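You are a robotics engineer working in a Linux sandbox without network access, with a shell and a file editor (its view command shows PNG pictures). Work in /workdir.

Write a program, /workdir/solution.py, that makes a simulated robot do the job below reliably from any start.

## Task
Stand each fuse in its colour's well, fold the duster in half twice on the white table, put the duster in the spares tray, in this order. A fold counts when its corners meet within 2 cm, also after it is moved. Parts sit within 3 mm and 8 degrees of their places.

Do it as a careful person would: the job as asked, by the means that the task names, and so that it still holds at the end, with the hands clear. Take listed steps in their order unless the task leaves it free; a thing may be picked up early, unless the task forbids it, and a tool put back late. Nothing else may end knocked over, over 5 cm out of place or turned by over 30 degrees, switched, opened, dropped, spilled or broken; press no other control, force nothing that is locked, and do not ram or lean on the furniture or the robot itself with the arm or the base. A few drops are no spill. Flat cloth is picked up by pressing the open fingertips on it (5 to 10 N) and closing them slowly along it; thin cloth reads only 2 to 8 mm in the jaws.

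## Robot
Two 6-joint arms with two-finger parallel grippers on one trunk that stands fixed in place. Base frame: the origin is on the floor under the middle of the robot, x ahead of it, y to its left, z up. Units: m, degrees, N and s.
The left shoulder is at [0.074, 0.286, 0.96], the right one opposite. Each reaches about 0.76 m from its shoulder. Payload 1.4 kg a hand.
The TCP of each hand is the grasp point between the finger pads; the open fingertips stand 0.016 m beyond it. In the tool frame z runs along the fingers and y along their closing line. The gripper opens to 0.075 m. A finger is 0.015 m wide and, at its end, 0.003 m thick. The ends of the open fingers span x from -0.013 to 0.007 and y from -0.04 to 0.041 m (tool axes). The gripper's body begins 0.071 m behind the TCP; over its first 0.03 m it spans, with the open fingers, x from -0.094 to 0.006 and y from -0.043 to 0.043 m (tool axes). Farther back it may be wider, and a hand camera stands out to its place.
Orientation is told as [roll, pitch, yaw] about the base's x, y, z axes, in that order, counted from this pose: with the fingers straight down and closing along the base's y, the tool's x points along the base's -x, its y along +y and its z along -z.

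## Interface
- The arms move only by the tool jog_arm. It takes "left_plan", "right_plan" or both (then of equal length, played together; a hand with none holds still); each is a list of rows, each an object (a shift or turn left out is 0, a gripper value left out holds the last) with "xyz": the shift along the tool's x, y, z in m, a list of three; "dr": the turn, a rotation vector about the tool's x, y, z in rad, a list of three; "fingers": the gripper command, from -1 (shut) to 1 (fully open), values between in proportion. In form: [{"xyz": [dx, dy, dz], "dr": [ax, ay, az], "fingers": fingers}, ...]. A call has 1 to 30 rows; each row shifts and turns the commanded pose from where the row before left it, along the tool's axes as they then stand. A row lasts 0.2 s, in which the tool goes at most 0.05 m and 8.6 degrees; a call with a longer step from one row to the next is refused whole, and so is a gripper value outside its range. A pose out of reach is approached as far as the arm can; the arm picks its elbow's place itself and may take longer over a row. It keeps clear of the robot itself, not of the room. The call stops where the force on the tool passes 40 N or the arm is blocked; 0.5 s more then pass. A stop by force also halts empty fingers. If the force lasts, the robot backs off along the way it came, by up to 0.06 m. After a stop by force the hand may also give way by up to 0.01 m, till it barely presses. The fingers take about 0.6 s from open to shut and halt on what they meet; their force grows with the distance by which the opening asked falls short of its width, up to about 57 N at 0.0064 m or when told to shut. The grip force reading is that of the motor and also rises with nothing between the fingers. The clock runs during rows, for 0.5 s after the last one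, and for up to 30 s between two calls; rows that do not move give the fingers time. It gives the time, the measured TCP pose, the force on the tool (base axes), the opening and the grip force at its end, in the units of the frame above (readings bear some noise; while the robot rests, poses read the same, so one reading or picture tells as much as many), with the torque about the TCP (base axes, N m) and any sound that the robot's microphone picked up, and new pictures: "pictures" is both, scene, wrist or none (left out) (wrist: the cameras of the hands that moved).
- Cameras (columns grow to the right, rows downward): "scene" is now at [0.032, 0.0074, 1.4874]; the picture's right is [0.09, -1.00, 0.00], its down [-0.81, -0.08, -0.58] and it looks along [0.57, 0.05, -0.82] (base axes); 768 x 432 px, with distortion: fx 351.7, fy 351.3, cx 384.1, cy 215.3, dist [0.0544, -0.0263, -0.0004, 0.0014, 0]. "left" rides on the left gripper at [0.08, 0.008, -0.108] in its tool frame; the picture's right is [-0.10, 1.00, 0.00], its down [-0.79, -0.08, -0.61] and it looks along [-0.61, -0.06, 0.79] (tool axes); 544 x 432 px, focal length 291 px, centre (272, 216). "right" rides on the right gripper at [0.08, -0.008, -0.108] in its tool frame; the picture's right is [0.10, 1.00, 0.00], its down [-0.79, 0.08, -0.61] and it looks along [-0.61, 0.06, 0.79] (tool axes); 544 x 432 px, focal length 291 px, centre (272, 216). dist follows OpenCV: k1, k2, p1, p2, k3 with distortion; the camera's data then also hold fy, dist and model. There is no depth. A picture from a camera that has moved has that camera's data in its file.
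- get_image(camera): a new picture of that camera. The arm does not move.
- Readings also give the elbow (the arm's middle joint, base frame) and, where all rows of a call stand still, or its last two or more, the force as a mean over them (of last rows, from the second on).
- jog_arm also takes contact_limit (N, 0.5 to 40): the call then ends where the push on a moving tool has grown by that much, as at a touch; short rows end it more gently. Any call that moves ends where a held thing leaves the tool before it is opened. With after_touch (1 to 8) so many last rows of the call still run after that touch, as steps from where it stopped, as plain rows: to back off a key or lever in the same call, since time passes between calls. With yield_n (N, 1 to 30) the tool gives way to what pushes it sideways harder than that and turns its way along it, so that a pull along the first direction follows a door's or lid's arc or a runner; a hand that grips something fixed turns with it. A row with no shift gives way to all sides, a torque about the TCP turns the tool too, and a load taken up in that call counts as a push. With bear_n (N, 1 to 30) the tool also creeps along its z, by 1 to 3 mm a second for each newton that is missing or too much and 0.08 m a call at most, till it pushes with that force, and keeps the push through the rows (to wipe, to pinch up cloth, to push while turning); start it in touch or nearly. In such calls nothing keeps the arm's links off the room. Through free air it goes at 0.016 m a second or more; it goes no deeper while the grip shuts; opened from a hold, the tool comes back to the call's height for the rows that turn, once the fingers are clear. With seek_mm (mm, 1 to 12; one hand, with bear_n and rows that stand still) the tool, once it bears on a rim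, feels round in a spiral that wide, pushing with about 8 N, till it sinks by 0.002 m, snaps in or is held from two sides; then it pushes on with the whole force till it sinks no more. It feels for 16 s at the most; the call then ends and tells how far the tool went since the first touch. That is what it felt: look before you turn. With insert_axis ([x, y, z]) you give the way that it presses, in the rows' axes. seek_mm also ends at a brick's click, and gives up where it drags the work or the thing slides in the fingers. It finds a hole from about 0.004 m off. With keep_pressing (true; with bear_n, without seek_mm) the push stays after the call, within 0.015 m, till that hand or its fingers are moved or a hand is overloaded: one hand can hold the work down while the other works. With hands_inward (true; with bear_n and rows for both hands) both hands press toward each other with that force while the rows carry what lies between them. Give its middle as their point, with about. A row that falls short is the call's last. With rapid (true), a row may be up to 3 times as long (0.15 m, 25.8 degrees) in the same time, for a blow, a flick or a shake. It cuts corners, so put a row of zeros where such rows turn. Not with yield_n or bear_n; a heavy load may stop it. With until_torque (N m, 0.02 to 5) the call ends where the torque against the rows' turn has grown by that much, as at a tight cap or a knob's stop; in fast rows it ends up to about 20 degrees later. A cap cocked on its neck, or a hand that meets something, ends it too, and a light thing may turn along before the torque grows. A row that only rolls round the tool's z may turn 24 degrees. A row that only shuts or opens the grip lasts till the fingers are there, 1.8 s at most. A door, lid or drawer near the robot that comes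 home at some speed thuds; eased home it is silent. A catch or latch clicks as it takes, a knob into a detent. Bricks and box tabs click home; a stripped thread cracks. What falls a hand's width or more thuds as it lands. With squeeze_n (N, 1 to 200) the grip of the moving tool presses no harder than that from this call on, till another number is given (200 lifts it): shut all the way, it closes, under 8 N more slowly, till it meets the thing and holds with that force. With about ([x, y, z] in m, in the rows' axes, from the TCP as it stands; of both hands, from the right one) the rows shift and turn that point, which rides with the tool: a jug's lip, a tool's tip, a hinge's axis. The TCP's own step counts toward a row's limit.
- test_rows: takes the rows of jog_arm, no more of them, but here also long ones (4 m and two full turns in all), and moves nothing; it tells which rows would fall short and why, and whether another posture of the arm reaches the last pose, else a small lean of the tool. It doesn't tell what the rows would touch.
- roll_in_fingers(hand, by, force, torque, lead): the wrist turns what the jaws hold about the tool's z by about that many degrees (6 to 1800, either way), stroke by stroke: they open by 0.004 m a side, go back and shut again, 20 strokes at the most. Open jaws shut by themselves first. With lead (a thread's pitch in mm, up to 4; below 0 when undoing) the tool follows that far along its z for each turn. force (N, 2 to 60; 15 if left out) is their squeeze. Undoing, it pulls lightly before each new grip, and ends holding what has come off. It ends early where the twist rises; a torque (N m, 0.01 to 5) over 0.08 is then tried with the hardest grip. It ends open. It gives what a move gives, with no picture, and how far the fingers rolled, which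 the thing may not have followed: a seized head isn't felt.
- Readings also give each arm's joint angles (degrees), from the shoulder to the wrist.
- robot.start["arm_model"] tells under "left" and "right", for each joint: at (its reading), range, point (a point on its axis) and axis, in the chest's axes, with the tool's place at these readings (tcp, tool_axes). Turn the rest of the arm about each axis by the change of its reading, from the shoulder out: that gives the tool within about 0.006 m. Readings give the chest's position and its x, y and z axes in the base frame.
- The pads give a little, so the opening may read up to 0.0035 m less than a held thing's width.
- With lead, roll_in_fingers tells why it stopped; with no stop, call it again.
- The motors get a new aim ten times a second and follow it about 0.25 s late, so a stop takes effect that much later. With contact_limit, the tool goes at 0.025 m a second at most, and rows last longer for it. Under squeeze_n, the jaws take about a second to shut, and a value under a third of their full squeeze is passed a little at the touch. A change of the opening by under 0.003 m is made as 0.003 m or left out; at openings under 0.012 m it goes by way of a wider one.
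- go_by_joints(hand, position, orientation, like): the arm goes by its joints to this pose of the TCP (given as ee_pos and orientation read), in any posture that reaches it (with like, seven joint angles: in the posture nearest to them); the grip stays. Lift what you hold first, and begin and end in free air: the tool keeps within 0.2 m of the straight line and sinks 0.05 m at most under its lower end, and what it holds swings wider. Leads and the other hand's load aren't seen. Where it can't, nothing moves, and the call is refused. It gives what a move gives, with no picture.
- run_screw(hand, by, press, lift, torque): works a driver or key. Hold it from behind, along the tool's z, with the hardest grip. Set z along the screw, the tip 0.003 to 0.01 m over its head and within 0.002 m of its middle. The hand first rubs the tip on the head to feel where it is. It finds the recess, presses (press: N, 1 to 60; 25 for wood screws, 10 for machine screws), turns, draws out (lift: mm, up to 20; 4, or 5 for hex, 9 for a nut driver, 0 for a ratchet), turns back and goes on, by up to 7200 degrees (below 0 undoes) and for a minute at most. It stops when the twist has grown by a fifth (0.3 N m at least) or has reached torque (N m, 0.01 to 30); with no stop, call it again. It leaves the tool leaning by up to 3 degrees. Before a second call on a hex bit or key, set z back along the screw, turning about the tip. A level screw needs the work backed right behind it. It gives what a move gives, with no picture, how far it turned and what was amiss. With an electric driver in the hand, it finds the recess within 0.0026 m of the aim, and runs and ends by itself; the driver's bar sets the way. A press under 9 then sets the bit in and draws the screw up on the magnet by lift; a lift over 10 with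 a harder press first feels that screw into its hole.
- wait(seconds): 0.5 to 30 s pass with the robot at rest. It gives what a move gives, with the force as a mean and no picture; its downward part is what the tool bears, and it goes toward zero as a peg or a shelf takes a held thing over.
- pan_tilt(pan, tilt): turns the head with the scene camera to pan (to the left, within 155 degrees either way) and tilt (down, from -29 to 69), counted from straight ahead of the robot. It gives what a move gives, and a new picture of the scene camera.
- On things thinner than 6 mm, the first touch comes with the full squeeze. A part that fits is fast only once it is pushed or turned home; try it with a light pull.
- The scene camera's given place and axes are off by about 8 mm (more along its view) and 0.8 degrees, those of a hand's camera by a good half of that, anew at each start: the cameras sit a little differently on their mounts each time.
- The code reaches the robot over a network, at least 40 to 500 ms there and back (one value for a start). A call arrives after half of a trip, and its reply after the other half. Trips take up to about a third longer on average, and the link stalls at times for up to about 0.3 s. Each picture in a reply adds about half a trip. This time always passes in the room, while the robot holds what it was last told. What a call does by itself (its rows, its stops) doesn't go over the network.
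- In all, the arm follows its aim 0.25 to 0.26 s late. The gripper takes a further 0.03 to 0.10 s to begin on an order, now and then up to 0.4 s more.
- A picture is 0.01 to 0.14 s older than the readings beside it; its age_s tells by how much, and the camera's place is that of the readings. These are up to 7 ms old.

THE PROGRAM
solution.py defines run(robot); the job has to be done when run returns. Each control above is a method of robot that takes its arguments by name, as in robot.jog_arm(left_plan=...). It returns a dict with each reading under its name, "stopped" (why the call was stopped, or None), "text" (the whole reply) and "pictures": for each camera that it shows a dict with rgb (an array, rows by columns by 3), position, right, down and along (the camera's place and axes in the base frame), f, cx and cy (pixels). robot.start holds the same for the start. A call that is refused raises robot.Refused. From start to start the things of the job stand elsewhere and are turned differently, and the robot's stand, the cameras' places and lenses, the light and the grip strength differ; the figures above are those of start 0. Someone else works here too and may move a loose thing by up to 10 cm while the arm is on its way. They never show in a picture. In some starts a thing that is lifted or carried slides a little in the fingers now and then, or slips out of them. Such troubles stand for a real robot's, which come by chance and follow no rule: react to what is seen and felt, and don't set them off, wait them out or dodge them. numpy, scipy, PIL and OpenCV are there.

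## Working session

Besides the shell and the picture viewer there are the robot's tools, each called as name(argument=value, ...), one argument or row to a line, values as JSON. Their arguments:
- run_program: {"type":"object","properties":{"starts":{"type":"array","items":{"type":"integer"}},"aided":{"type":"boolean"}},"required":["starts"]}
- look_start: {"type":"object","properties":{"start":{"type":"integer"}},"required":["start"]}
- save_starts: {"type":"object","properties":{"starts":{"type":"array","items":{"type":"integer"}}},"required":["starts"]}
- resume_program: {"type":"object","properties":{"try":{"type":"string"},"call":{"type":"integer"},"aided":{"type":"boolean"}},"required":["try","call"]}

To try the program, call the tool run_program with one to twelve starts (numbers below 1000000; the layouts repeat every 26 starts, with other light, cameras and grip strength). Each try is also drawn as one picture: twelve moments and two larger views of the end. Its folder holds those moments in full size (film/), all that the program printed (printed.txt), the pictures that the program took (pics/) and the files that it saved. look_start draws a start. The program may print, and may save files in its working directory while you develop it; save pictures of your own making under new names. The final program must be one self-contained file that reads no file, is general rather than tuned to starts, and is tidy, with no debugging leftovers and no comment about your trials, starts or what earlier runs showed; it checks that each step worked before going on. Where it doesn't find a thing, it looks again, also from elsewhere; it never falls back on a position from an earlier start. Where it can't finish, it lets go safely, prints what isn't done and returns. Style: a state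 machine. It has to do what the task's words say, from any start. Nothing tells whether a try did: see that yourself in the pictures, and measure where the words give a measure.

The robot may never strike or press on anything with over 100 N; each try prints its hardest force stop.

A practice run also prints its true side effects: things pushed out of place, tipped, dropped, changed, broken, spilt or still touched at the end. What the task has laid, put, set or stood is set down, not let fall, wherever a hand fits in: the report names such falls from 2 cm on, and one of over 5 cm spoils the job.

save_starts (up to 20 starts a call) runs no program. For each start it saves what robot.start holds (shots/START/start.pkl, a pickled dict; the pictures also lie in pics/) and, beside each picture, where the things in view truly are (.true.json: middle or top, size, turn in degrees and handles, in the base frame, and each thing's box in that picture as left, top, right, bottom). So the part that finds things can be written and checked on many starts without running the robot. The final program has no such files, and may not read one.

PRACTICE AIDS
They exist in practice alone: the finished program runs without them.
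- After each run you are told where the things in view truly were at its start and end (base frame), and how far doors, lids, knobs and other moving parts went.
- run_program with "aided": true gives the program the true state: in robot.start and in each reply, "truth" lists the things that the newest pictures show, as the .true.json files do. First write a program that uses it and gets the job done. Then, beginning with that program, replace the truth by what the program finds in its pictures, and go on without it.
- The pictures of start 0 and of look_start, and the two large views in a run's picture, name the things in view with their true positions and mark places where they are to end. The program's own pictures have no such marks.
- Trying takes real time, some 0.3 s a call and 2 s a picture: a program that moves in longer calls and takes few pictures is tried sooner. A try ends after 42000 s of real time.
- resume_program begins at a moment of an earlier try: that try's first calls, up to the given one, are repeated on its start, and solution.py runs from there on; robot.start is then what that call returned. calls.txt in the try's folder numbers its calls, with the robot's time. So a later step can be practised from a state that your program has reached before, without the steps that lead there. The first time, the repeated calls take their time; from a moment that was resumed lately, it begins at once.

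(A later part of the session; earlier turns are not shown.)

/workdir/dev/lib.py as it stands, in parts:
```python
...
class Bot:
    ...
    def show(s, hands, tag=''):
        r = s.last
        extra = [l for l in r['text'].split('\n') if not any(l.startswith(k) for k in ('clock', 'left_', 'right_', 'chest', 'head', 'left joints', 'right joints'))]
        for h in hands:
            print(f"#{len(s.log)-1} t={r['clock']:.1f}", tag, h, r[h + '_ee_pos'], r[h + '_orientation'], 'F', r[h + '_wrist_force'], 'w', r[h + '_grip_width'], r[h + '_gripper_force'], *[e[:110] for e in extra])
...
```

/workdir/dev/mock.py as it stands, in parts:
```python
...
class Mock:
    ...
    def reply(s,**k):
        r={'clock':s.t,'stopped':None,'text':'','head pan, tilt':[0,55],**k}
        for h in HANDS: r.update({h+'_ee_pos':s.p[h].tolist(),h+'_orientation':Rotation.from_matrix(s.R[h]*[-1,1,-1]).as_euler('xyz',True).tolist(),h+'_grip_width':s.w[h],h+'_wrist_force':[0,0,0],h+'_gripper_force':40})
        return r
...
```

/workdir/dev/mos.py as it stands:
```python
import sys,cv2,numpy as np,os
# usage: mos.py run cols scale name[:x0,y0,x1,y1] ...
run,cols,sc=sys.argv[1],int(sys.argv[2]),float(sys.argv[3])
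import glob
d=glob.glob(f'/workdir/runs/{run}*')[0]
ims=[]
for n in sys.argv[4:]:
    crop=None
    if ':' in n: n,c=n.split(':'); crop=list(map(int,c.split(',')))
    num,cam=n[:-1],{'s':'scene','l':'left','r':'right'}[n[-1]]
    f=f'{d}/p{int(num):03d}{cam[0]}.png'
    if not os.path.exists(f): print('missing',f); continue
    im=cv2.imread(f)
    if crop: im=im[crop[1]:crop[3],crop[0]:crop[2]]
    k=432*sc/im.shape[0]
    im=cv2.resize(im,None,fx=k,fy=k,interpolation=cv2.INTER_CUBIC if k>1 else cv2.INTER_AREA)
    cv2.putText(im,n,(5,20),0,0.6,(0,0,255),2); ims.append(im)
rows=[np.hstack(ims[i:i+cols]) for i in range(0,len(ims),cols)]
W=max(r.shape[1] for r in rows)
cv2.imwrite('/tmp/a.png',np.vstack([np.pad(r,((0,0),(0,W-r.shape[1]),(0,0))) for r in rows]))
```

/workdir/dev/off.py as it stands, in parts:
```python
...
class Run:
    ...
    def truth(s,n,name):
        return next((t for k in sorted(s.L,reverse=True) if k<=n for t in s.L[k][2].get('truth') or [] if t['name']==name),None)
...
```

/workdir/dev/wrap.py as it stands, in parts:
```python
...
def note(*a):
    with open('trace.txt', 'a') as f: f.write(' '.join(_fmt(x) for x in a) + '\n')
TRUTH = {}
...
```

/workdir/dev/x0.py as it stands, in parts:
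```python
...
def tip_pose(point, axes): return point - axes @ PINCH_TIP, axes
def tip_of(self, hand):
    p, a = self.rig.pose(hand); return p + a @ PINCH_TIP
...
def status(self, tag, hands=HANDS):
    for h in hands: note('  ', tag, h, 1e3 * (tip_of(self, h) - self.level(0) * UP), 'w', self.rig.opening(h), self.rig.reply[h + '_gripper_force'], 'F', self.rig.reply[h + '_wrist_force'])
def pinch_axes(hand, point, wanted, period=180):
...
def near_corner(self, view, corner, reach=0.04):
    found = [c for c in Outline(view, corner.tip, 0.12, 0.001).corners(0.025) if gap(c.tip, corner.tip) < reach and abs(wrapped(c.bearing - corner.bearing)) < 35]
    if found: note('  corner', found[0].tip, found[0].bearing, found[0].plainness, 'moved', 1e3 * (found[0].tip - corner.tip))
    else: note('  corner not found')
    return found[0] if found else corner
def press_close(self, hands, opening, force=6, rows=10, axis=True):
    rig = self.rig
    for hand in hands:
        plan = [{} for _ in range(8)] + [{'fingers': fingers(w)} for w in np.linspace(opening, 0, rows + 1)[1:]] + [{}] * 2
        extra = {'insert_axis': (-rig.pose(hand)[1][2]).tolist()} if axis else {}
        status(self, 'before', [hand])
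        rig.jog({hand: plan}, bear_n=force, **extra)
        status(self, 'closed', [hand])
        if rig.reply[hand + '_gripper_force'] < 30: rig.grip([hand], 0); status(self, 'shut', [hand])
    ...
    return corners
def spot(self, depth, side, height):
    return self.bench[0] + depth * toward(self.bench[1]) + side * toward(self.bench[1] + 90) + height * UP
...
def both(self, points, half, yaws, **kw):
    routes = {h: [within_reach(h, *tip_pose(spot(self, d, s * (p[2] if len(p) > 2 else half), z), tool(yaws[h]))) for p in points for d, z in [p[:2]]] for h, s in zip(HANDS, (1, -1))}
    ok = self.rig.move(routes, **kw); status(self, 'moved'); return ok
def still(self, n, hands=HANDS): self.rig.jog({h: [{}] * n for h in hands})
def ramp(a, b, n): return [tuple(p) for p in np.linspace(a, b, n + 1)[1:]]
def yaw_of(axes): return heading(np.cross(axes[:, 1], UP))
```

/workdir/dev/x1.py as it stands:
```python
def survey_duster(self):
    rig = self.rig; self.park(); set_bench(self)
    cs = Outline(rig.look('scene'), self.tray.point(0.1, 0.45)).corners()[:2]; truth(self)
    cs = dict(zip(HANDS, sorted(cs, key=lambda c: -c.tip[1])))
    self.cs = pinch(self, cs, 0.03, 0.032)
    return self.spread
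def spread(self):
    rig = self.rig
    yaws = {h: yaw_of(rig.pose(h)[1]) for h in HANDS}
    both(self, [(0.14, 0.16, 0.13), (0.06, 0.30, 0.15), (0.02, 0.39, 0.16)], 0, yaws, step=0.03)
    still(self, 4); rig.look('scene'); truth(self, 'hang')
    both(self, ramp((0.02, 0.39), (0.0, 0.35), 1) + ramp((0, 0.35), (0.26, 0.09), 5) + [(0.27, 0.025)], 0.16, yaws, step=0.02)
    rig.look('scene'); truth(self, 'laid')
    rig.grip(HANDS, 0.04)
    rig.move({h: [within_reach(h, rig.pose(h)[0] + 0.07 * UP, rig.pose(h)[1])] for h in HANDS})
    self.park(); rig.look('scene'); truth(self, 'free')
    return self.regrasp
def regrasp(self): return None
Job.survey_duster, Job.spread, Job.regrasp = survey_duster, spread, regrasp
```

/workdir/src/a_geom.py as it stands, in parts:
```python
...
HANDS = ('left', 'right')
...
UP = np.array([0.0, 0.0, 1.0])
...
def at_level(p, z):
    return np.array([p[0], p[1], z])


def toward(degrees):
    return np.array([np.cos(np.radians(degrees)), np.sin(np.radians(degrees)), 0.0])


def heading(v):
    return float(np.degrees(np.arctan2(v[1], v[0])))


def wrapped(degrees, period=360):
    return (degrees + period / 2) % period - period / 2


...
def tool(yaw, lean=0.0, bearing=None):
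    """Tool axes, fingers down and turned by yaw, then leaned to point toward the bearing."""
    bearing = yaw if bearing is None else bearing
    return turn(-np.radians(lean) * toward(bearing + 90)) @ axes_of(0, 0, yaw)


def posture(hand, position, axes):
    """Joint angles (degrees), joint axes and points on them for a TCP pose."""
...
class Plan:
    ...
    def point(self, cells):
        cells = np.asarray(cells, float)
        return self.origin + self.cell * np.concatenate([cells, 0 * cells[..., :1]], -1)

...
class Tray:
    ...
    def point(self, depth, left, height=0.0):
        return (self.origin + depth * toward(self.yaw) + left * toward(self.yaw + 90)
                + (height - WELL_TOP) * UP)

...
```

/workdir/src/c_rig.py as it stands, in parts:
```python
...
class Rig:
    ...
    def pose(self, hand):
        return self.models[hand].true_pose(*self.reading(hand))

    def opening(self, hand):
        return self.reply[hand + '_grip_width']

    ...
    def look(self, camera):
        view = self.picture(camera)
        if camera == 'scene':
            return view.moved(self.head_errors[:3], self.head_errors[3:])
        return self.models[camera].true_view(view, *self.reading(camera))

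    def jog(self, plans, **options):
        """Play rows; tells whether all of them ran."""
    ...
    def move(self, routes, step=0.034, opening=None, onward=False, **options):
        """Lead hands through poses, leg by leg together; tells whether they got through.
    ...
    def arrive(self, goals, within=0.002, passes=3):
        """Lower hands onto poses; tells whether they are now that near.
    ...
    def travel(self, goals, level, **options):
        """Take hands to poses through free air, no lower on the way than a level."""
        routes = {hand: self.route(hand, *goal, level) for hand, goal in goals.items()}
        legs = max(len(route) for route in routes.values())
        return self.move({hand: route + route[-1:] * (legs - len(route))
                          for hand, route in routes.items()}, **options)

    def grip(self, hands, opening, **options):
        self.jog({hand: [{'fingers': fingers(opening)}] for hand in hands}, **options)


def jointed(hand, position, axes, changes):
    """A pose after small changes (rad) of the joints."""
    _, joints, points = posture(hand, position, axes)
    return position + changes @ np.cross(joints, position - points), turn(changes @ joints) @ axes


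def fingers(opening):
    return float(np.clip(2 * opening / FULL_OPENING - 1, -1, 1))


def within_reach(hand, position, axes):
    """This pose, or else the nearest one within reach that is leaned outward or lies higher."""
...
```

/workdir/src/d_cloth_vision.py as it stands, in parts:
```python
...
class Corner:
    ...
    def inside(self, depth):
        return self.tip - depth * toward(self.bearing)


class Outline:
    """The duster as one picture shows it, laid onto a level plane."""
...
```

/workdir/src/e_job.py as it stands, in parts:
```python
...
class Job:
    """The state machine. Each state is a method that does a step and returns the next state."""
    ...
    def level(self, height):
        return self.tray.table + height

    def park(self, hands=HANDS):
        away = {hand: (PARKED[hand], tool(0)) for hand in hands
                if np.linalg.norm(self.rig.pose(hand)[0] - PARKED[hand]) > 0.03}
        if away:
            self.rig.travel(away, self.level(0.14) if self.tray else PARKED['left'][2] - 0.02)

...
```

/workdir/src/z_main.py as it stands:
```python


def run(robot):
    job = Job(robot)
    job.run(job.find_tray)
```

View /tmp/a.png

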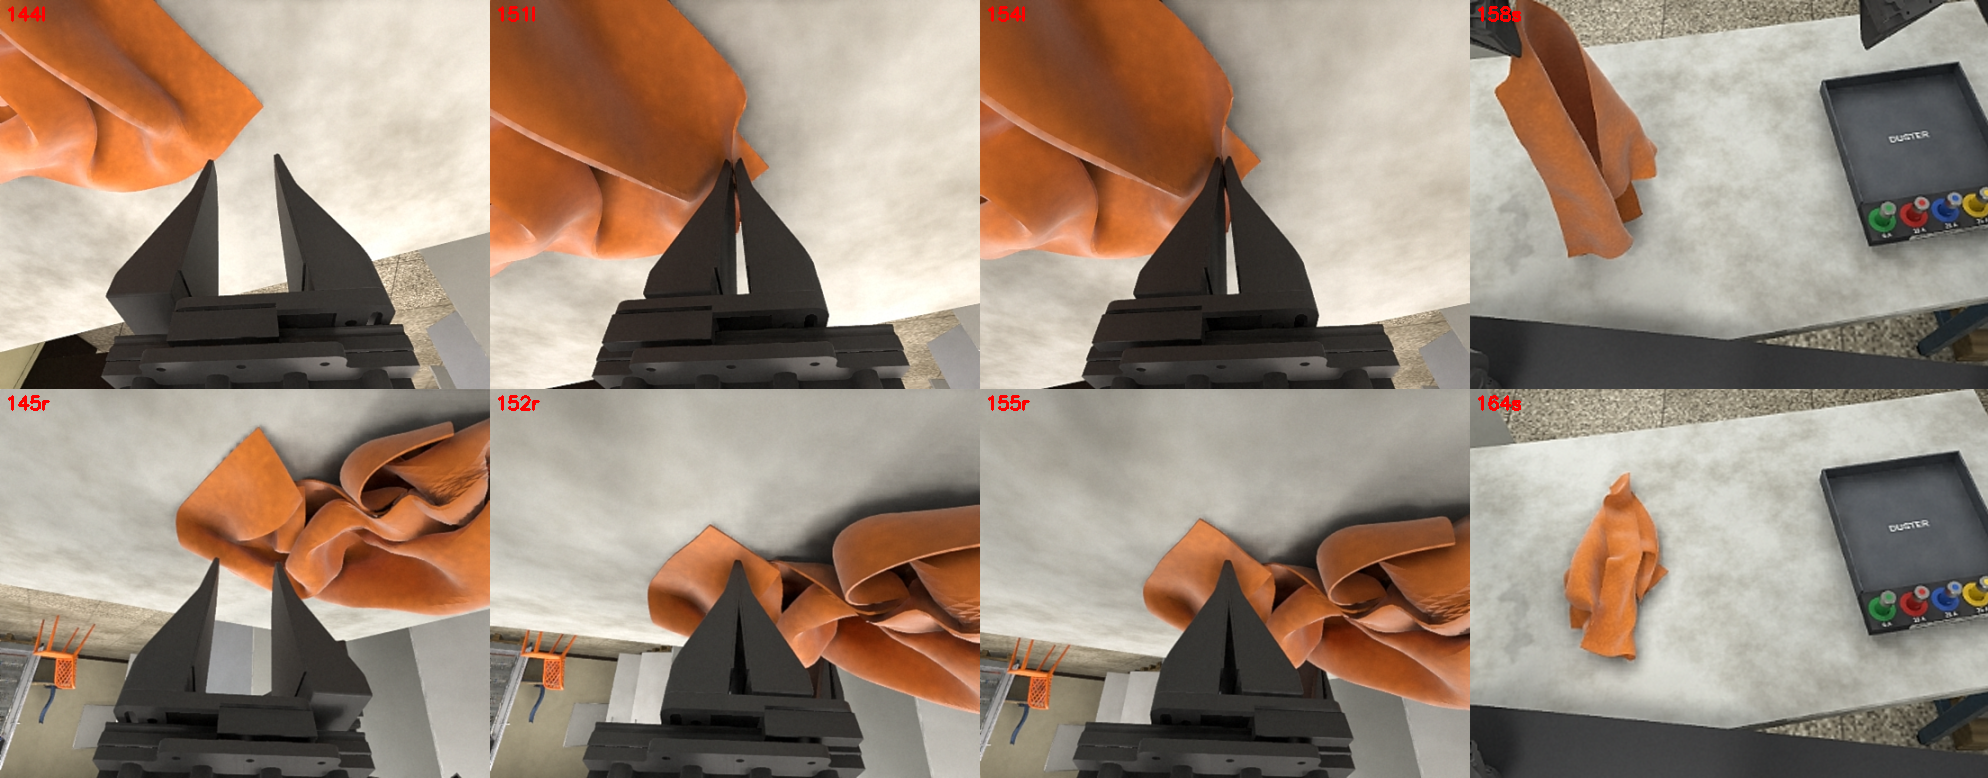

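```bash
cd /workdir && python - <<'E'
p='dev/x0.py'; s=open(p).read()
old=s[s.index("def press_close"):s.index("def spot")]
new='''STIFFNESS = np.array([80, 80, 80, 40, 10, 10.0])
def pressed(hand, point, axes, force):
    position, _ = tip_pose(point, axes)
    _, joints, points = posture(hand, position, axes)
    return jointed(hand, position, axes, np.cross(joints, point - points) @ (-force * UP) / STIFFNESS)
def press_close(self, points, axes, opening, force=7, stepw=0.005):
    rig = self.rig
    rig.move({h: [tip_pose(p, axes[h]), pressed(h, p, axes[h], force)] for h, p in points.items()}, step=0.006, onward=True)
    status(self, 'pressed', points)
    rig.jog({h: [{'fingers': fingers(w)} for w in [*np.arange(opening - stepw, 0.007, -stepw), 0]] for h in points})
    for h in points:
        if rig.reply[h + '_gripper_force'] < 30: status(self, 'weak', [h]); rig.grip([h], 0)
    status(self, 'closed', points)
    note('   tilt', [np.degrees(np.arcsin(rig.pose(h)[1][2, 1])) for h in points])
def pinch(self, corners, depth, opening, wanted=None, period=90, force=7, pics=True):
    rig = self.rig
    axes = {h: pinch_axes(h, c.inside(depth), wanted[h] if wanted else c.bearing, period) for h, c in corners.items()}
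    rig.travel({h: within_reach(h, *tip_pose(c.inside(depth) + 0.06 * UP, axes[h])) for h, c in corners.items()}, self.level(0.12), opening=opening)
    corners = {h: near_corner(self, rig.look(h), c) for h, c in corners.items()}
    points = {h: c.inside(depth) for h, c in corners.items()}
    goals = {h: tip_pose(p + 0.014 * UP, axes[h]) for h, p in points.items()}
    rig.move({h: [g] for h, g in goals.items()}, step=0.015)
    rig.arrive(goals, passes=1)
    for h, p in points.items(): note('  aim', h, 1e3 * p)
    press_close(self, points, axes, opening, force)
    rig.move({h: [within_reach(h, *tip_pose(p + 0.025 * UP, axes[h]))] for h, p in points.items()}, step=0.012, onward=True)
    status(self, 'lifted', list(corners))
    for h in corners:
        if pics: rig.look(h)
    return {h for h in corners if rig.opening(h) > 0.0012}
'''
open(p,'w').write(s.replace(old,new))
p='dev/x1.py'; s=open(p).read()
s=s.replace("""    self.cs = pinch(self, cs, 0.03, 0.032)
""","""    for depth, opening in ((0.024, 0.05), (0.04, 0.05), (0.016, 0.04), (0.02, 0.06)):
        note('variant', depth, opening)
        for h in pinch(self, cs, depth, opening): del cs[h]
        if not cs: break
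    else: return None
""")
open(p,'w').write(s)
E
python dev/build.py resume=013_start10:survey_duster,013_start23:survey_duster extra=x0,x1
```

```text
resume runs/013_start10 call 141 survey_duster
resume runs/013_start23 call 142 survey_duster
1312 lines
```

resume_program(
  try="runs/013_start10",
  call=141,
  aided=true,
)

```text
start 10: the program ran to its end; ended at 288 s after 22 calls; force stops 0; side effects: none; picture: runs/015_start10/film.png
truly, at the start (base frame, m): green spare fuse middle [0.333, -0.297, 0.769], turned -60.0 degrees; red spare fuse middle [0.296, -0.118, 0.769], turned -77.0 degrees; blue spare fuse middle [0.362, -0.415, 0.769], turned -109.0 degrees; yellow spare fuse middle [0.31, -0.249, 0.769], turned -71.0 degrees; white spare fuse middle [0.34, -0.364, 0.769], turned -54.0 degrees; duster middle [0.413, 0.233, 0.762], its own corners [[0.342, 0.309, 0.741], [0.342, 0.179, 0.768], [0.41, 0.129, 0.741], [0.502, 0.366, 0.741]], 29% lying open; white table top [0.501, 0.037, 0.74], turned -75.0 degrees; spares tray top [0.577, -0.254, 0.744], turned -75.0 degrees; spares tray middle [0.547, -0.262, 0.755], turned -75.0 degrees
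truly, at the end (base frame, m): green spare fuse middle [0.397, -0.196, 0.773], turned -30.0 degrees; red spare fuse middle [0.411, -0.245, 0.773], turned -77.0 degrees; blue spare fuse middle [0.424, -0.295, 0.773], turned -79.0 degrees; yellow spare fuse middle [0.438, -0.344, 0.773], turned -70.0 degrees; white spare fuse middle [0.452, -0.394, 0.773], turned -53.0 degrees; duster middle [0.514, 0.098, 0.745], its own corners [[0.284, 0.225, 0.742], [0.424, -0.066, 0.763], [0.673, -0.063, 0.741], [0.641, 0.294, 0.743]], 77% lying open; white table top [0.501, 0.037, 0.74], turned -75.0 degrees; spares tray top [0.577, -0.254, 0.744], turned -75.0 degrees; spares tray middle [0.547, -0.262, 0.755], turned -75.0 degrees
Not done: fold the duster twice; put the duster in the tray
```

```bash
cd /workdir; cut -c1-230 runs/015_start10/trace.txt | grep -v ' pic '; ls runs/015_start10/ | grep png | tr '\n' ' '
```

```text
#141 t=247 survey_duster
bench [0.3317 0.0568 0.738] 6.787
TRUTH  [[0.342 0.309 0.741] [0.342 0.179 0.768] [0.41 0.129 0.741] [0.502 0.366 0.741]] 0.29 0.818 {}
variant 0.024 0.05
  axes left -5 0 wanted 84.32
  axes right 35 24 wanted -146.3
  corner [0.5091 0.3544 0.738] 82.61 0.8961 moved [-9.1087 -11.0715 0]
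  corner [0.4136 0.1249 0.738] -145.7 0.8134 moved [-3.5748 -0.919 0]
   arrive {left: [-1.9051 0.0403 -2.5901], right: [0.1708 -0.5783 -1.9969]} ([-0.2 -0.1 0], [0.2 -0.1 0.1])
  aim left [505.971 330.575 737.994]
  aim right [433.454 138.394 737.994]
   pressed left [501.975 329.752 -1.2491] w 0.0501 0.5 F (-0.1, -0.2, 8.8)
   pressed right [431.321 136.186 -0.6618] w 0.0499 0 F (-1.5, -1.6, 10.2)
  #149 ! stopped in row 5 (right hand): the held thing left the tool; the commanded pose is now the measured one
   weak left [501.873 329.198 0.447] w 0.0261 0.1 F (1.7, 0.4, 2.5)
   weak right [430.035 141.671 3.1966] w 0.0231 0.1 F (-2.3, -3.1, 0.1)
   closed left [501.837 329.376 0.5384] w 0.0023 52.8 F (0.1, -0.2, 1.7)
   closed right [431.188 142.744 3.0799] w 0.0023 53.2 F (-0.6, -0.3, 2.2)
   tilt (-0.2691, 1.07)
   lifted left [505.143 331.381 20.5006] w 0.0023 53.5 F (0.7, 0.2, -0.5)
   lifted right [432.174 135.954 16.7569] w 0.0023 52.7 F (2.7, 2.2, -0.4)
#154 t=268 spread
   moved left [340.013 210.12 395.308] w 0.0023 53 F (1.3, -1.9, 0.6)
   moved right [377.313 -89.0037 400.555] w 0.0023 53.1 F (-0.5, 0.8, -2.7)
TRUTH hang [[0.264 0.203 0.81] [0.385 -0.082 0.849] [0.352 -0.096 1.144] [0.343 0.219 1.127]] 0.13 1.165 {}
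   moved left [582.224 239.326 28.267] w 0.0023 53 F (-3.1, -1.2, 0.6)
   moved right [627.465 -62.5934 37.515] w 0.0023 52.9 F (-4, 0.2, 0.2)
TRUTH laid [[0.284 0.225 0.742] [0.424 -0.066 0.763] [0.605 -0.064 0.784] [0.582 0.252 0.763]] 0.68 0.801 {}
TRUTH free [[0.284 0.225 0.742] [0.424 -0.066 0.763] [0.673 -0.063 0.741] [0.641 0.294 0.743]] 0.77 0.771 {}
#163 t=288 regrasp
film.png p142s.png p144l.png p145r.png p153l.png p154r.png p157s.png p159s.png p163s.png 
```

```bash
cd /workdir && python dev/mos.py 015_start10 3 0.95 153l 154r 157s:180,0,620,330 159s:180,0,620,330 163s:180,0,620,330
```

```text
(no output)
```

View /tmp/a.png

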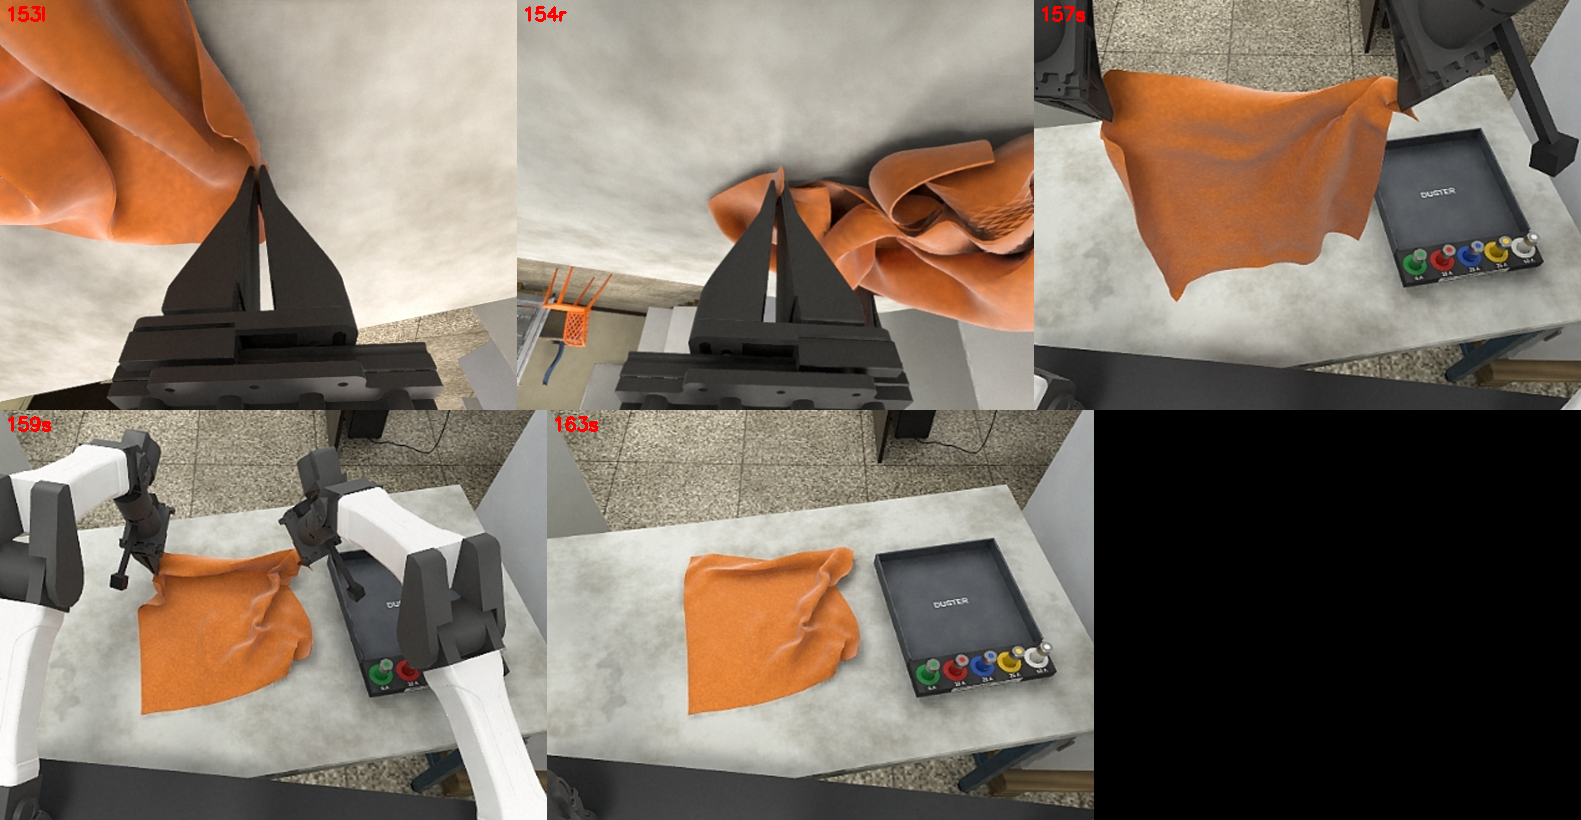

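```bash
cd /workdir && cat > dev/x2.py <<'E'
def spread(self):
    rig = self.rig
    b = self.bench[1]
    yaws = {'left': yaw_of(rig.pose('left')[1]) + (45 + b - 82.6), 'right': min(125, yaw_of(rig.pose('right')[1]) + (-45 + b + 145.7))}
    note('yaws', yaws)
    mid = {h: (yaws[h] + yaw_of(rig.pose(h)[1])) / 2 for h in HANDS}
    both(self, [(0.16, 0.16, 0.13)], 0, mid, step=0.03)
    both(self, [(0.18, 0.30, 0.15), (0.2, 0.39, 0.16)], 0, yaws, step=0.03)
    still(self, 4); rig.look('scene'); rig.look('left'); rig.look('right'); truth(self, 'hang')
    self.yaws = yaws
    return self.lay
def lay(self):
    rig, yaws = self.rig, self.yaws
    both(self, ramp((0.2, 0.39), (0.19, 0.35), 1) + ramp((0.19, 0.35), (-0.03, 0.16), 5), 0.16, yaws, step=0.02)
    rig.look('scene'); rig.look('left'); rig.look('right'); truth(self, 'laid')
    return self.fold
def fold(self):
    return None
Job.spread, Job.lay, Job.fold = spread, lay, fold
E
python dev/build.py resume=015_start10:spread extra=x0,x1,x2
```

```text
resume runs/015_start10 call 152 spread
1332 lines
```

resume_program(
  try="runs/015_start10",
  call=152,
  aided=true,
)

```text
start 10: the program ran to its end; ended at 280 s after 10 calls; force stops 0; side effects: kit cloth is still touched; picture: runs/016_start10/film.png
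truly, at the start (base frame, m): green spare fuse middle [0.333, -0.297, 0.769], turned -60.0 degrees; red spare fuse middle [0.296, -0.118, 0.769], turned -77.0 degrees; blue spare fuse middle [0.362, -0.415, 0.769], turned -109.0 degrees; yellow spare fuse middle [0.31, -0.249, 0.769], turned -71.0 degrees; white spare fuse middle [0.34, -0.364, 0.769], turned -54.0 degrees; duster middle [0.413, 0.233, 0.762], its own corners [[0.342, 0.309, 0.741], [0.342, 0.179, 0.768], [0.41, 0.129, 0.741], [0.502, 0.366, 0.741]], 29% lying open; white table top [0.501, 0.037, 0.74], turned -75.0 degrees; spares tray top [0.577, -0.254, 0.744], turned -75.0 degrees; spares tray middle [0.547, -0.262, 0.755], turned -75.0 degrees
truly, at the end (base frame, m): green spare fuse middle [0.397, -0.196, 0.773], turned -30.0 degrees; red spare fuse middle [0.411, -0.245, 0.773], turned -77.0 degrees; blue spare fuse middle [0.424, -0.295, 0.773], turned -79.0 degrees; yellow spare fuse middle [0.438, -0.344, 0.773], turned -70.0 degrees; white spare fuse middle [0.452, -0.394, 0.773], turned -53.0 degrees; duster middle [0.34, 0.094, 0.796], its own corners [[0.434, 0.312, 0.741], [0.508, -0.05, 0.741], [0.343, -0.107, 0.919], [0.284, 0.222, 0.886]], 56% lying open; white table top [0.501, 0.037, 0.74], turned -75.0 degrees; spares tray middle [0.547, -0.262, 0.755], turned -75.0 degrees
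Not done: fold the duster twice; put the duster in the tray
```

```bash
cd /workdir; cut -c1-230 runs/016_start10/trace.txt | grep -v ' pic '; ls runs/016_start10/ | grep png | tr '\n' ' '; python dev/mos.py 016_start10 3 0.95 156s:150,0,620,330 157l 158r 160s:150,0,620,330 161l 162r
```

```text
#152 t=268 spread
yaws {left: -35.63, right: 125}
   moved left [477.03 205.381 159.786] w 0.0023 52.9 F (2.2, 0.1, 0.2)
   moved right [510.712 -50.7018 173.672] w 0.0023 52.6 F (-2.3, -0.7, 0.1)
   moved left [522.269 235.416 401.703] w 0.0023 52.9 F (2.8, -0.1, 2.1)
   moved right [555.841 -73.4591 395.439] w 0.0023 53.4 F (-1.2, -0.8, -1.4)
TRUTH hang [[0.462 0.289 0.817] [0.515 -0.04 0.803] [0.553 -0.081 1.152] [0.525 0.244 1.138]] 0.14 1.173 {}
#158 t=275 lay
   moved left [285.801 214.014 159.63] w 0.0023 53.2 F (1.7, -1, -0.9)
   moved right [328.894 -101.763 161.311] w 0.0023 52.9 F (1.1, 1.3, -0.3)
TRUTH laid [[0.434 0.312 0.741] [0.508 -0.05 0.741] [0.343 -0.107 0.919] [0.284 0.222 0.886]] 0.56 0.919 {}
#162 t=280 fold
film.png p156s.png p157l.png p158r.png p160s.png p161l.png p162r.png 
```

View /tmp/a.png

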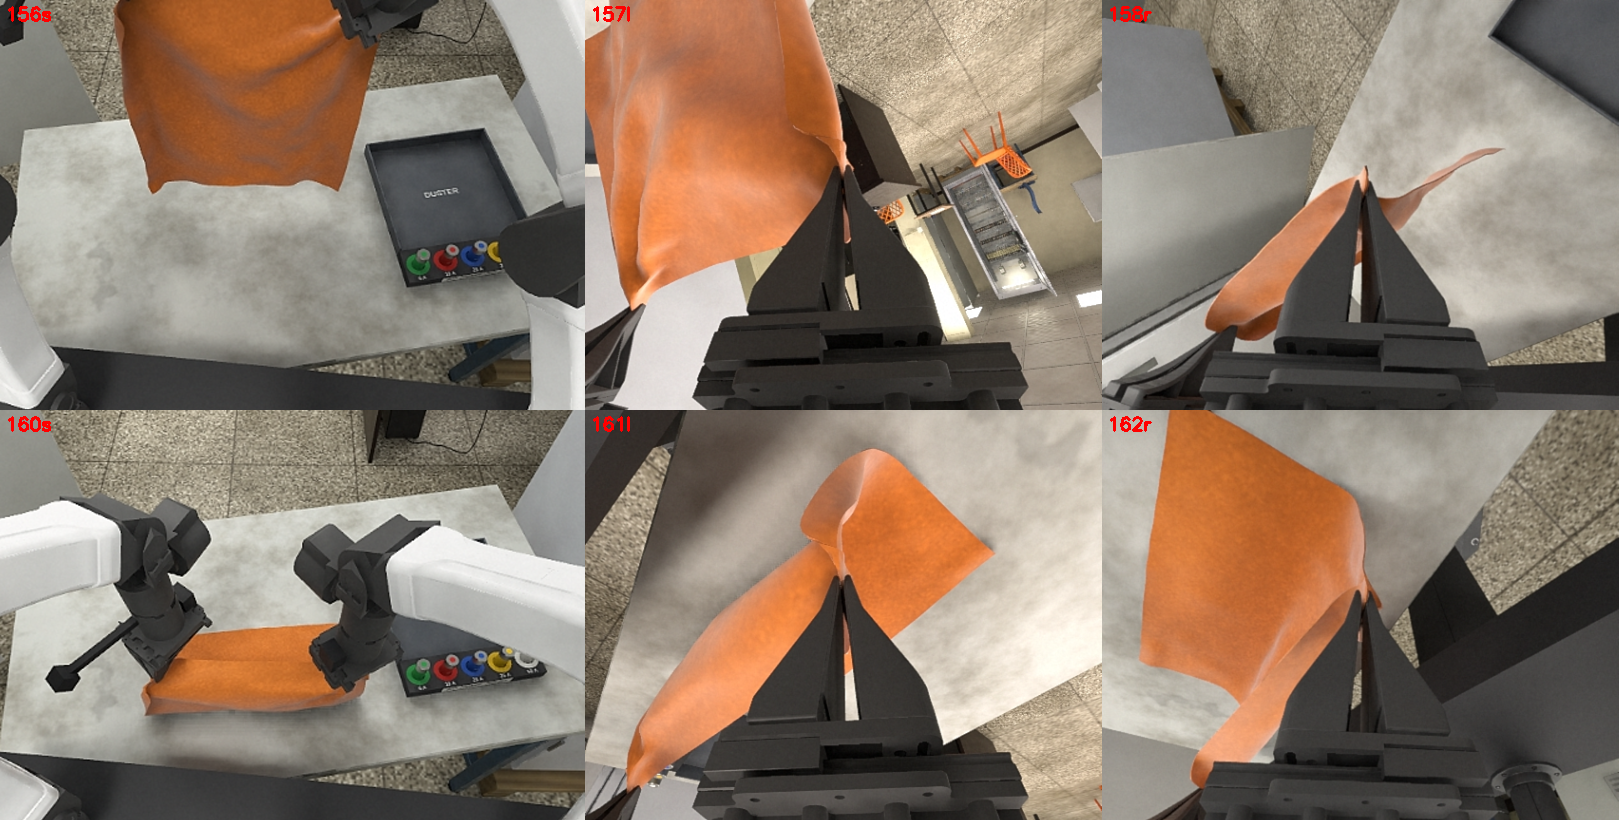

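```bash
cd /workdir
cat > dev/x3.py <<'E'
def shifted_truth(self):
    return np.array(TRUTH['duster']['own_corners']) + getattr(self, 'offset', np.array([0.005, -0.006, 0]))
def release(self, points, axes, opening=0.05, force=2):
    rig = self.rig
    rig.move({h: [tip_pose(p, axes[h]), pressed(h, p, axes[h], force)] for h, p in points.items()}, step=0.006, onward=True)
    status(self, 'pressed', points)
    for h in points: rig.look(h)
    truth(self, 'pressed')
    rig.jog({h: [{'fingers': fingers(w)} for w in np.arange(0.012, opening + 0.001, 0.0054)] + [{}] for h in points})
    for h in points: rig.look(h)
    truth(self, 'opened')
    rig.move({h: [within_reach(h, *tip_pose(p + 0.06 * UP, axes[h]))] for h, p in points.items()}, step=0.012, onward=True)
    for h in points: rig.look(h)
    truth(self, 'released')
def fold(self):
    rig, yaws = self.rig, self.yaws
    rig.look('scene'); C = shifted_truth(self); free = {'left': C[0], 'right': C[1]}
    b = heading(C[0] - C[1]) - 90
    points = {'left': at_level(C[0] - 0.024 * toward(45 + b), self.level(0.003)), 'right': at_level(C[1] - 0.024 * toward(-45 + b), self.level(0.003))}
    axes = {h: within_reach(h, *tip_pose(points[h], tool(yaws[h])))[1] for h in HANDS}
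    inward = {'left': -0.008 * toward(b + 90), 'right': 0.008 * toward(b + 90)}
    routes = {}
    for h in HANDS:
        s = tip_of(self, h); e = points[h] + inward[h] + 0.02 * UP
        routes[h] = [within_reach(h, *tip_pose(s + t * (e - s) + 0.025 * np.sin(np.pi * t) * UP, axes[h])) for t in (0.25, 0.5, 0.75, 1)]
    rig.move(routes, step=0.015); status(self, 'over')
    rig.look('scene'); truth(self, 'over')
    rig.move({h: [tip_pose(points[h] + 0.012 * UP, axes[h])] for h in HANDS}, step=0.006); status(self, 'aimed'); note(points)
    release(self, points, axes)
    self.park(); rig.look('scene'); truth(self, 'free')
    return self.second
def second(self): return None
Job.fold, Job.second = fold, second
E
python dev/build.py resume=016_start10:fold extra=x0,x1,x2,x3
```

```text
resume runs/016_start10 call 159 fold
1366 lines
```

resume_program(
  try="runs/016_start10",
  call=159,
  aided=true,
)

```text
start 10: the program ran to its end; ended at 305 s after 15 calls; force stops 0; side effects: none; picture: runs/017_start10/film.png
truly, at the start (base frame, m): green spare fuse middle [0.333, -0.297, 0.769], turned -60.0 degrees; red spare fuse middle [0.296, -0.118, 0.769], turned -77.0 degrees; blue spare fuse middle [0.362, -0.415, 0.769], turned -109.0 degrees; yellow spare fuse middle [0.31, -0.249, 0.769], turned -71.0 degrees; white spare fuse middle [0.34, -0.364, 0.769], turned -54.0 degrees; duster middle [0.413, 0.233, 0.762], its own corners [[0.342, 0.309, 0.741], [0.342, 0.179, 0.768], [0.41, 0.129, 0.741], [0.502, 0.366, 0.741]], 29% lying open; white table top [0.501, 0.037, 0.74], turned -75.0 degrees; spares tray top [0.577, -0.254, 0.744], turned -75.0 degrees; spares tray middle [0.547, -0.262, 0.755], turned -75.0 degrees
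truly, at the end (base frame, m): green spare fuse middle [0.397, -0.196, 0.773], turned -30.0 degrees; red spare fuse middle [0.411, -0.245, 0.773], turned -77.0 degrees; blue spare fuse middle [0.424, -0.295, 0.773], turned -79.0 degrees; yellow spare fuse middle [0.438, -0.344, 0.773], turned -70.0 degrees; white spare fuse middle [0.452, -0.394, 0.773], turned -53.0 degrees; duster middle [0.396, 0.127, 0.746], its own corners [[0.436, 0.321, 0.741], [0.491, -0.051, 0.741], [0.519, -0.032, 0.751], [0.438, 0.317, 0.745]], 46% lying open; white table top [0.501, 0.037, 0.74], turned -75.0 degrees; spares tray top [0.577, -0.254, 0.744], turned -75.0 degrees; spares tray middle [0.547, -0.262, 0.755], turned -75.0 degrees
Not done: fold the duster twice; put the duster in the tray
```

```bash
cd /workdir; cat > dev/show.sh <<'E'
#!/bin/bash
# show.sh RUN cols scale [scene crop]: trace + all pictures
d=$(ls -d /workdir/runs/$1* | head -1); cut -c1-200 $d/trace.txt | grep -v ' pic '
python /workdir/dev/mos.py $(basename $d) $2 $3 $(ls $d | grep '^p[0-9]*[lrs].png' | sed 's/^p//; s/.png//' | sed "s/s$/s:${4:-200,70,580,370}/")
E
chmod +x dev/show.sh; dev/show.sh 017 5 0.72
```

```text
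#159 t=280 fold
   over left [430.476 276.958 25.1771] w 0.0023 52.9 F (-1.9, 0.2, 0.5)
   over right [497.031 -30.7094 27.6044] w 0.0023 52.6 F (-3.2, -1.3, 0.7)
TRUTH over [[0.436 0.322 0.741] [0.502 -0.047 0.741] [0.509 -0.034 0.785] [0.427 0.287 0.756]] 0.46 0.786 {}
   aimed left [429.972 282.972 14.8523] w 0.0023 52.9 F (0.9, -1, 0.7)
   aimed right [497.089 -33.9198 17.2349] w 0.0023 53.4 F (1, 1.9, -0.3)
{left: [0.4258 0.286 0.741], right: [0.493 -0.0428 0.741]}
   pressed left [429.922 282.949 2.3712] w 0.0023 53.4 F (2.7, -1.6, 4.3)
   pressed right [495.105 -34.8275 4.4148] w 0.0023 52.8 F (-2.6, -1.3, 4.1)
TRUTH pressed [[0.436 0.323 0.741] [0.496 -0.045 0.741] [0.507 -0.038 0.762] [0.429 0.296 0.742]] 0.45 0.786 {}
TRUTH opened [[0.436 0.323 0.741] [0.491 -0.051 0.741] [0.52 -0.031 0.75] [0.442 0.315 0.741]] 0.47 0.784 {}
TRUTH released [[0.436 0.321 0.741] [0.491 -0.051 0.741] [0.519 -0.032 0.751] [0.438 0.317 0.745]] 0.46 0.784 {}
TRUTH free [[0.436 0.321 0.741] [0.491 -0.051 0.741] [0.519 -0.032 0.751] [0.438 0.317 0.745]] 0.46 0.784 {}
#174 t=305 second
```

View /tmp/a.png

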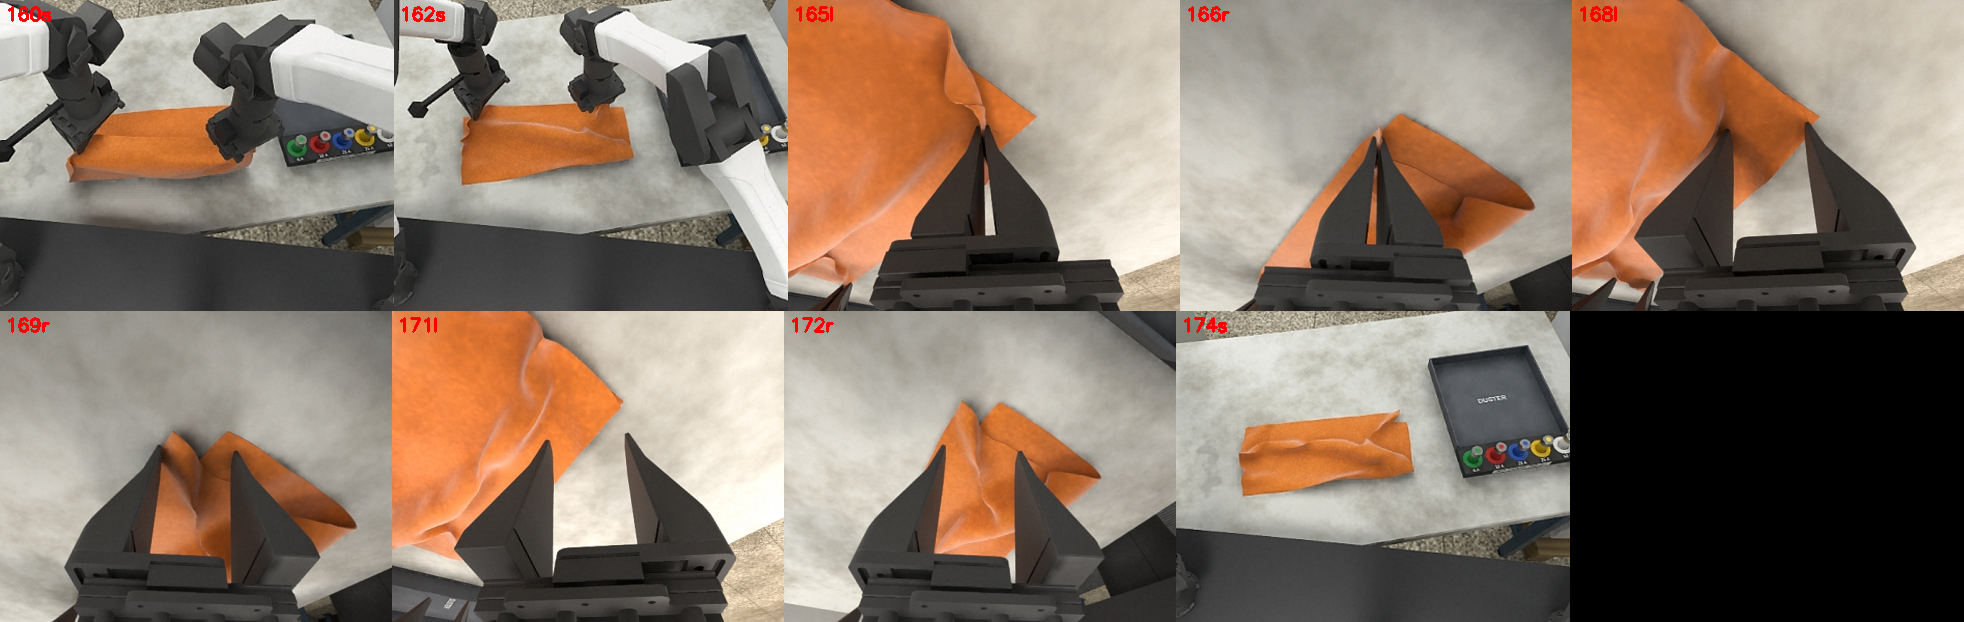

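```bash
cd /workdir
cat > dev/x4.py <<'E'
SIDE = {'left': 1, 'right': -1}
def fold(self):
    rig = self.rig
    both(self, [(-0.04, 0.08), (-0.03, 0.02)], 0.16, self.yaws, step=0.02)
    rig.grip(HANDS, 0.04)
    rig.move({h: [within_reach(h, rig.pose(h)[0] + 0.08 * UP, rig.pose(h)[1])] for h in HANDS})
    self.park()
    return self.regrasp
def regrasp(self):
    rig = self.rig; b = self.bench[1]
    cs = Outline(rig.look('scene'), self.tray.point(0.1, 0.45)).corners(); truth(self)
    cs = {h: next(c for c in cs if abs(wrapped(c.bearing - b - 45 * SIDE[h])) < 30) for h in HANDS}
    note([(c.tip, c.bearing, c.plainness) for c in cs.values()])
    held = pinch(self, cs, 0.024, 0.05, {h: c.bearing + 90 for h, c in cs.items()}, 180, pics=False)
    self.yaws = {h: yaw_of(rig.pose(h)[1]) + b + 45 * SIDE[h] - cs[h].bearing for h in HANDS}
    return self.lay2 if len(held) == 2 else None
def lay2(self):
    rig, yaws = self.rig, self.yaws
    both(self, [(0.12, 0.14), (0.15, 0.28), (0.19, 0.375)], 0.155, yaws, step=0.03)
    still(self, 4); rig.look('scene'); truth(self, 'hang')
    both(self, [(0.18, 0.335)] + ramp((0.18, 0.335), (-0.07, 0.12), 5), 0.155, yaws, step=0.02)
    return self.fold2
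def fold2(self):
    rig, yaws = self.rig, self.yaws
    free = {}
    for h in HANDS:
        cs = Outline(rig.look(h), spot(self, 0.13, 0.18 * SIDE[h], 0), 0.2, 0.001).corners()
        free[h] = next(c for c in cs if abs(wrapped(c.bearing - self.bench[1] - 45 * SIDE[h])) < 30); note('free', h, free[h].tip, free[h].bearing, free[h].plainness)
    truth(self, 'laid')
    b = heading(free['left'].tip - free['right'].tip) - 90
    def landing(h): return free[h].tip - 0.024 * toward(b + 45 * SIDE[h]) + 0.003 * UP
    axes = {h: within_reach(h, *tip_pose(landing(h), tool(b - 45 * SIDE[h])))[1] for h in HANDS}
    routes = {}
    for h in HANDS:
        hinge = landing(h) - 0.168 * toward(b) - 0.01 * SIDE[h] * toward(b + 90)
        routes[h] = [within_reach(h, *tip_pose(hinge + r * (np.cos(a) * toward(b) + np.sin(a) * UP), axes[h])) for a, r in zip(np.radians([90, 70, 50, 30, 12]), (0.15, 0.15, 0.152, 0.155, 0.16))]
    rig.move(routes, step=0.015); status(self, 'over')
    for h in HANDS: free[h] = near_corner(self, rig.look(h), free[h])
    rig.look('scene'); truth(self, 'over')
    points = {h: landing(h) for h in HANDS}
    rig.move({h: [tip_pose(points[h] + 0.012 * UP, axes[h])] for h in HANDS}, step=0.006); status(self, 'aimed'); note(points)
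    release(self, points, axes, force=1)
    self.park(); rig.look('scene'); truth(self, 'free')
    return self.second
Job.fold, Job.regrasp, Job.lay2, Job.fold2 = fold, regrasp, lay2, fold2
E
python dev/build.py resume=016_start10:fold extra=x0,x1,x2,x3,x4
```

```text
resume runs/016_start10 call 159 fold
1412 lines
```

resume_program(
  try="runs/016_start10",
  call=159,
  aided=true,
)

```text
start 10: the program ran to its end; ended at 312 s after 14 calls; force stops 0; side effects: kit cloth is still touched; picture: runs/018_start10/film.png
truly, at the start (base frame, m): green spare fuse middle [0.333, -0.297, 0.769], turned -60.0 degrees; red spare fuse middle [0.296, -0.118, 0.769], turned -77.0 degrees; blue spare fuse middle [0.362, -0.415, 0.769], turned -109.0 degrees; yellow spare fuse middle [0.31, -0.249, 0.769], turned -71.0 degrees; white spare fuse middle [0.34, -0.364, 0.769], turned -54.0 degrees; duster middle [0.413, 0.233, 0.762], its own corners [[0.342, 0.309, 0.741], [0.342, 0.179, 0.768], [0.41, 0.129, 0.741], [0.502, 0.366, 0.741]], 29% lying open; white table top [0.501, 0.037, 0.74], turned -75.0 degrees; spares tray top [0.577, -0.254, 0.744], turned -75.0 degrees; spares tray middle [0.547, -0.262, 0.755], turned -75.0 degrees
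truly, at the end (base frame, m): yellow spare fuse middle [0.438, -0.344, 0.773], turned -70.0 degrees; white spare fuse middle [0.452, -0.394, 0.773], turned -53.0 degrees; duster middle [0.342, 0.093, 0.743], its own corners [[0.445, 0.305, 0.741], [0.481, -0.033, 0.758], [0.363, -0.1, 0.755], [0.314, 0.25, 0.742]], 68% lying open; white table top [0.501, 0.037, 0.74], turned -75.0 degrees; spares tray top [0.577, -0.254, 0.744], turned -75.0 degrees; spares tray middle [0.547, -0.262, 0.755], turned -75.0 degrees
Not done: fold the duster twice; put the duster in the tray
```

```bash
cd /workdir; dev/show.sh 018 5 0.72 200,30,580,330
```

```text
#159 t=280 fold
   moved left [284.176 213.124 19.1373] w 0.0023 52.9 F (-0.2, 0.1, 0.8)
   moved right [324.525 -102.943 20.1948] w 0.0023 52.6 F (0.2, 1.3, 1.1)
#163 t=290 regrasp
TRUTH  [[0.434 0.313 0.741] [0.507 -0.05 0.741] [0.349 -0.101 0.755] [0.298 0.25 0.742]] 0.7 0.763 {}
(([0.4497 0.3137 0.738], 55.64, 0.7728), ([0.5115 -0.0581 0.738], -32.89, 0.6896))
  axes left -35 0 wanted 145.6
  axes right 55 6 wanted 57.11
  corner [0.4444 0.3008 0.738] 57.32 0.8631 moved [-5.2465 -12.8466 0]
  corner [0.5082 -0.0569 0.738] -35.15 0.8389 moved [-3.2661 1.1976 0]
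   arrive {left: [-1.0946 -0.4911 -1.0276], right: [-3.1057 -3.4779 -10.8797]} ([0.1 0.2 -0.3], [0.7 -0.8 -0.1])
  aim left [431.458 280.613 737.994]
  aim right [488.626 -43.048 737.994]
   pressed left [430.268 278.722 0.7697] w 0.0503 0.1 F (0.9, -0.5, 10.8)
   pressed right [484.945 -46.1128 -2.3622] w 0.0502 0 F (-2.2, -2, 11)
   weak left [429.058 276.342 0.8011] w 0 5.9 F (-0.4, -1.8, 10.4)
   closed left [429.058 276.342 0.8011] w 0 5.7 F (0.8, -1.1, 10.3)
   closed right [474.721 -37.8208 -2.0709] w 0.0023 52.6 F (-1, 0.7, 9.6)
   tilt (-0.9386, 2.907)
   lifted left [430.949 279.421 22.6302] w 0 5.6 F (-0.5, -1.2, -0.9)
   lifted right [483.083 -41.6818 15.8905] w 0.0023 53.1 F (3.5, 2.3, 0)
```

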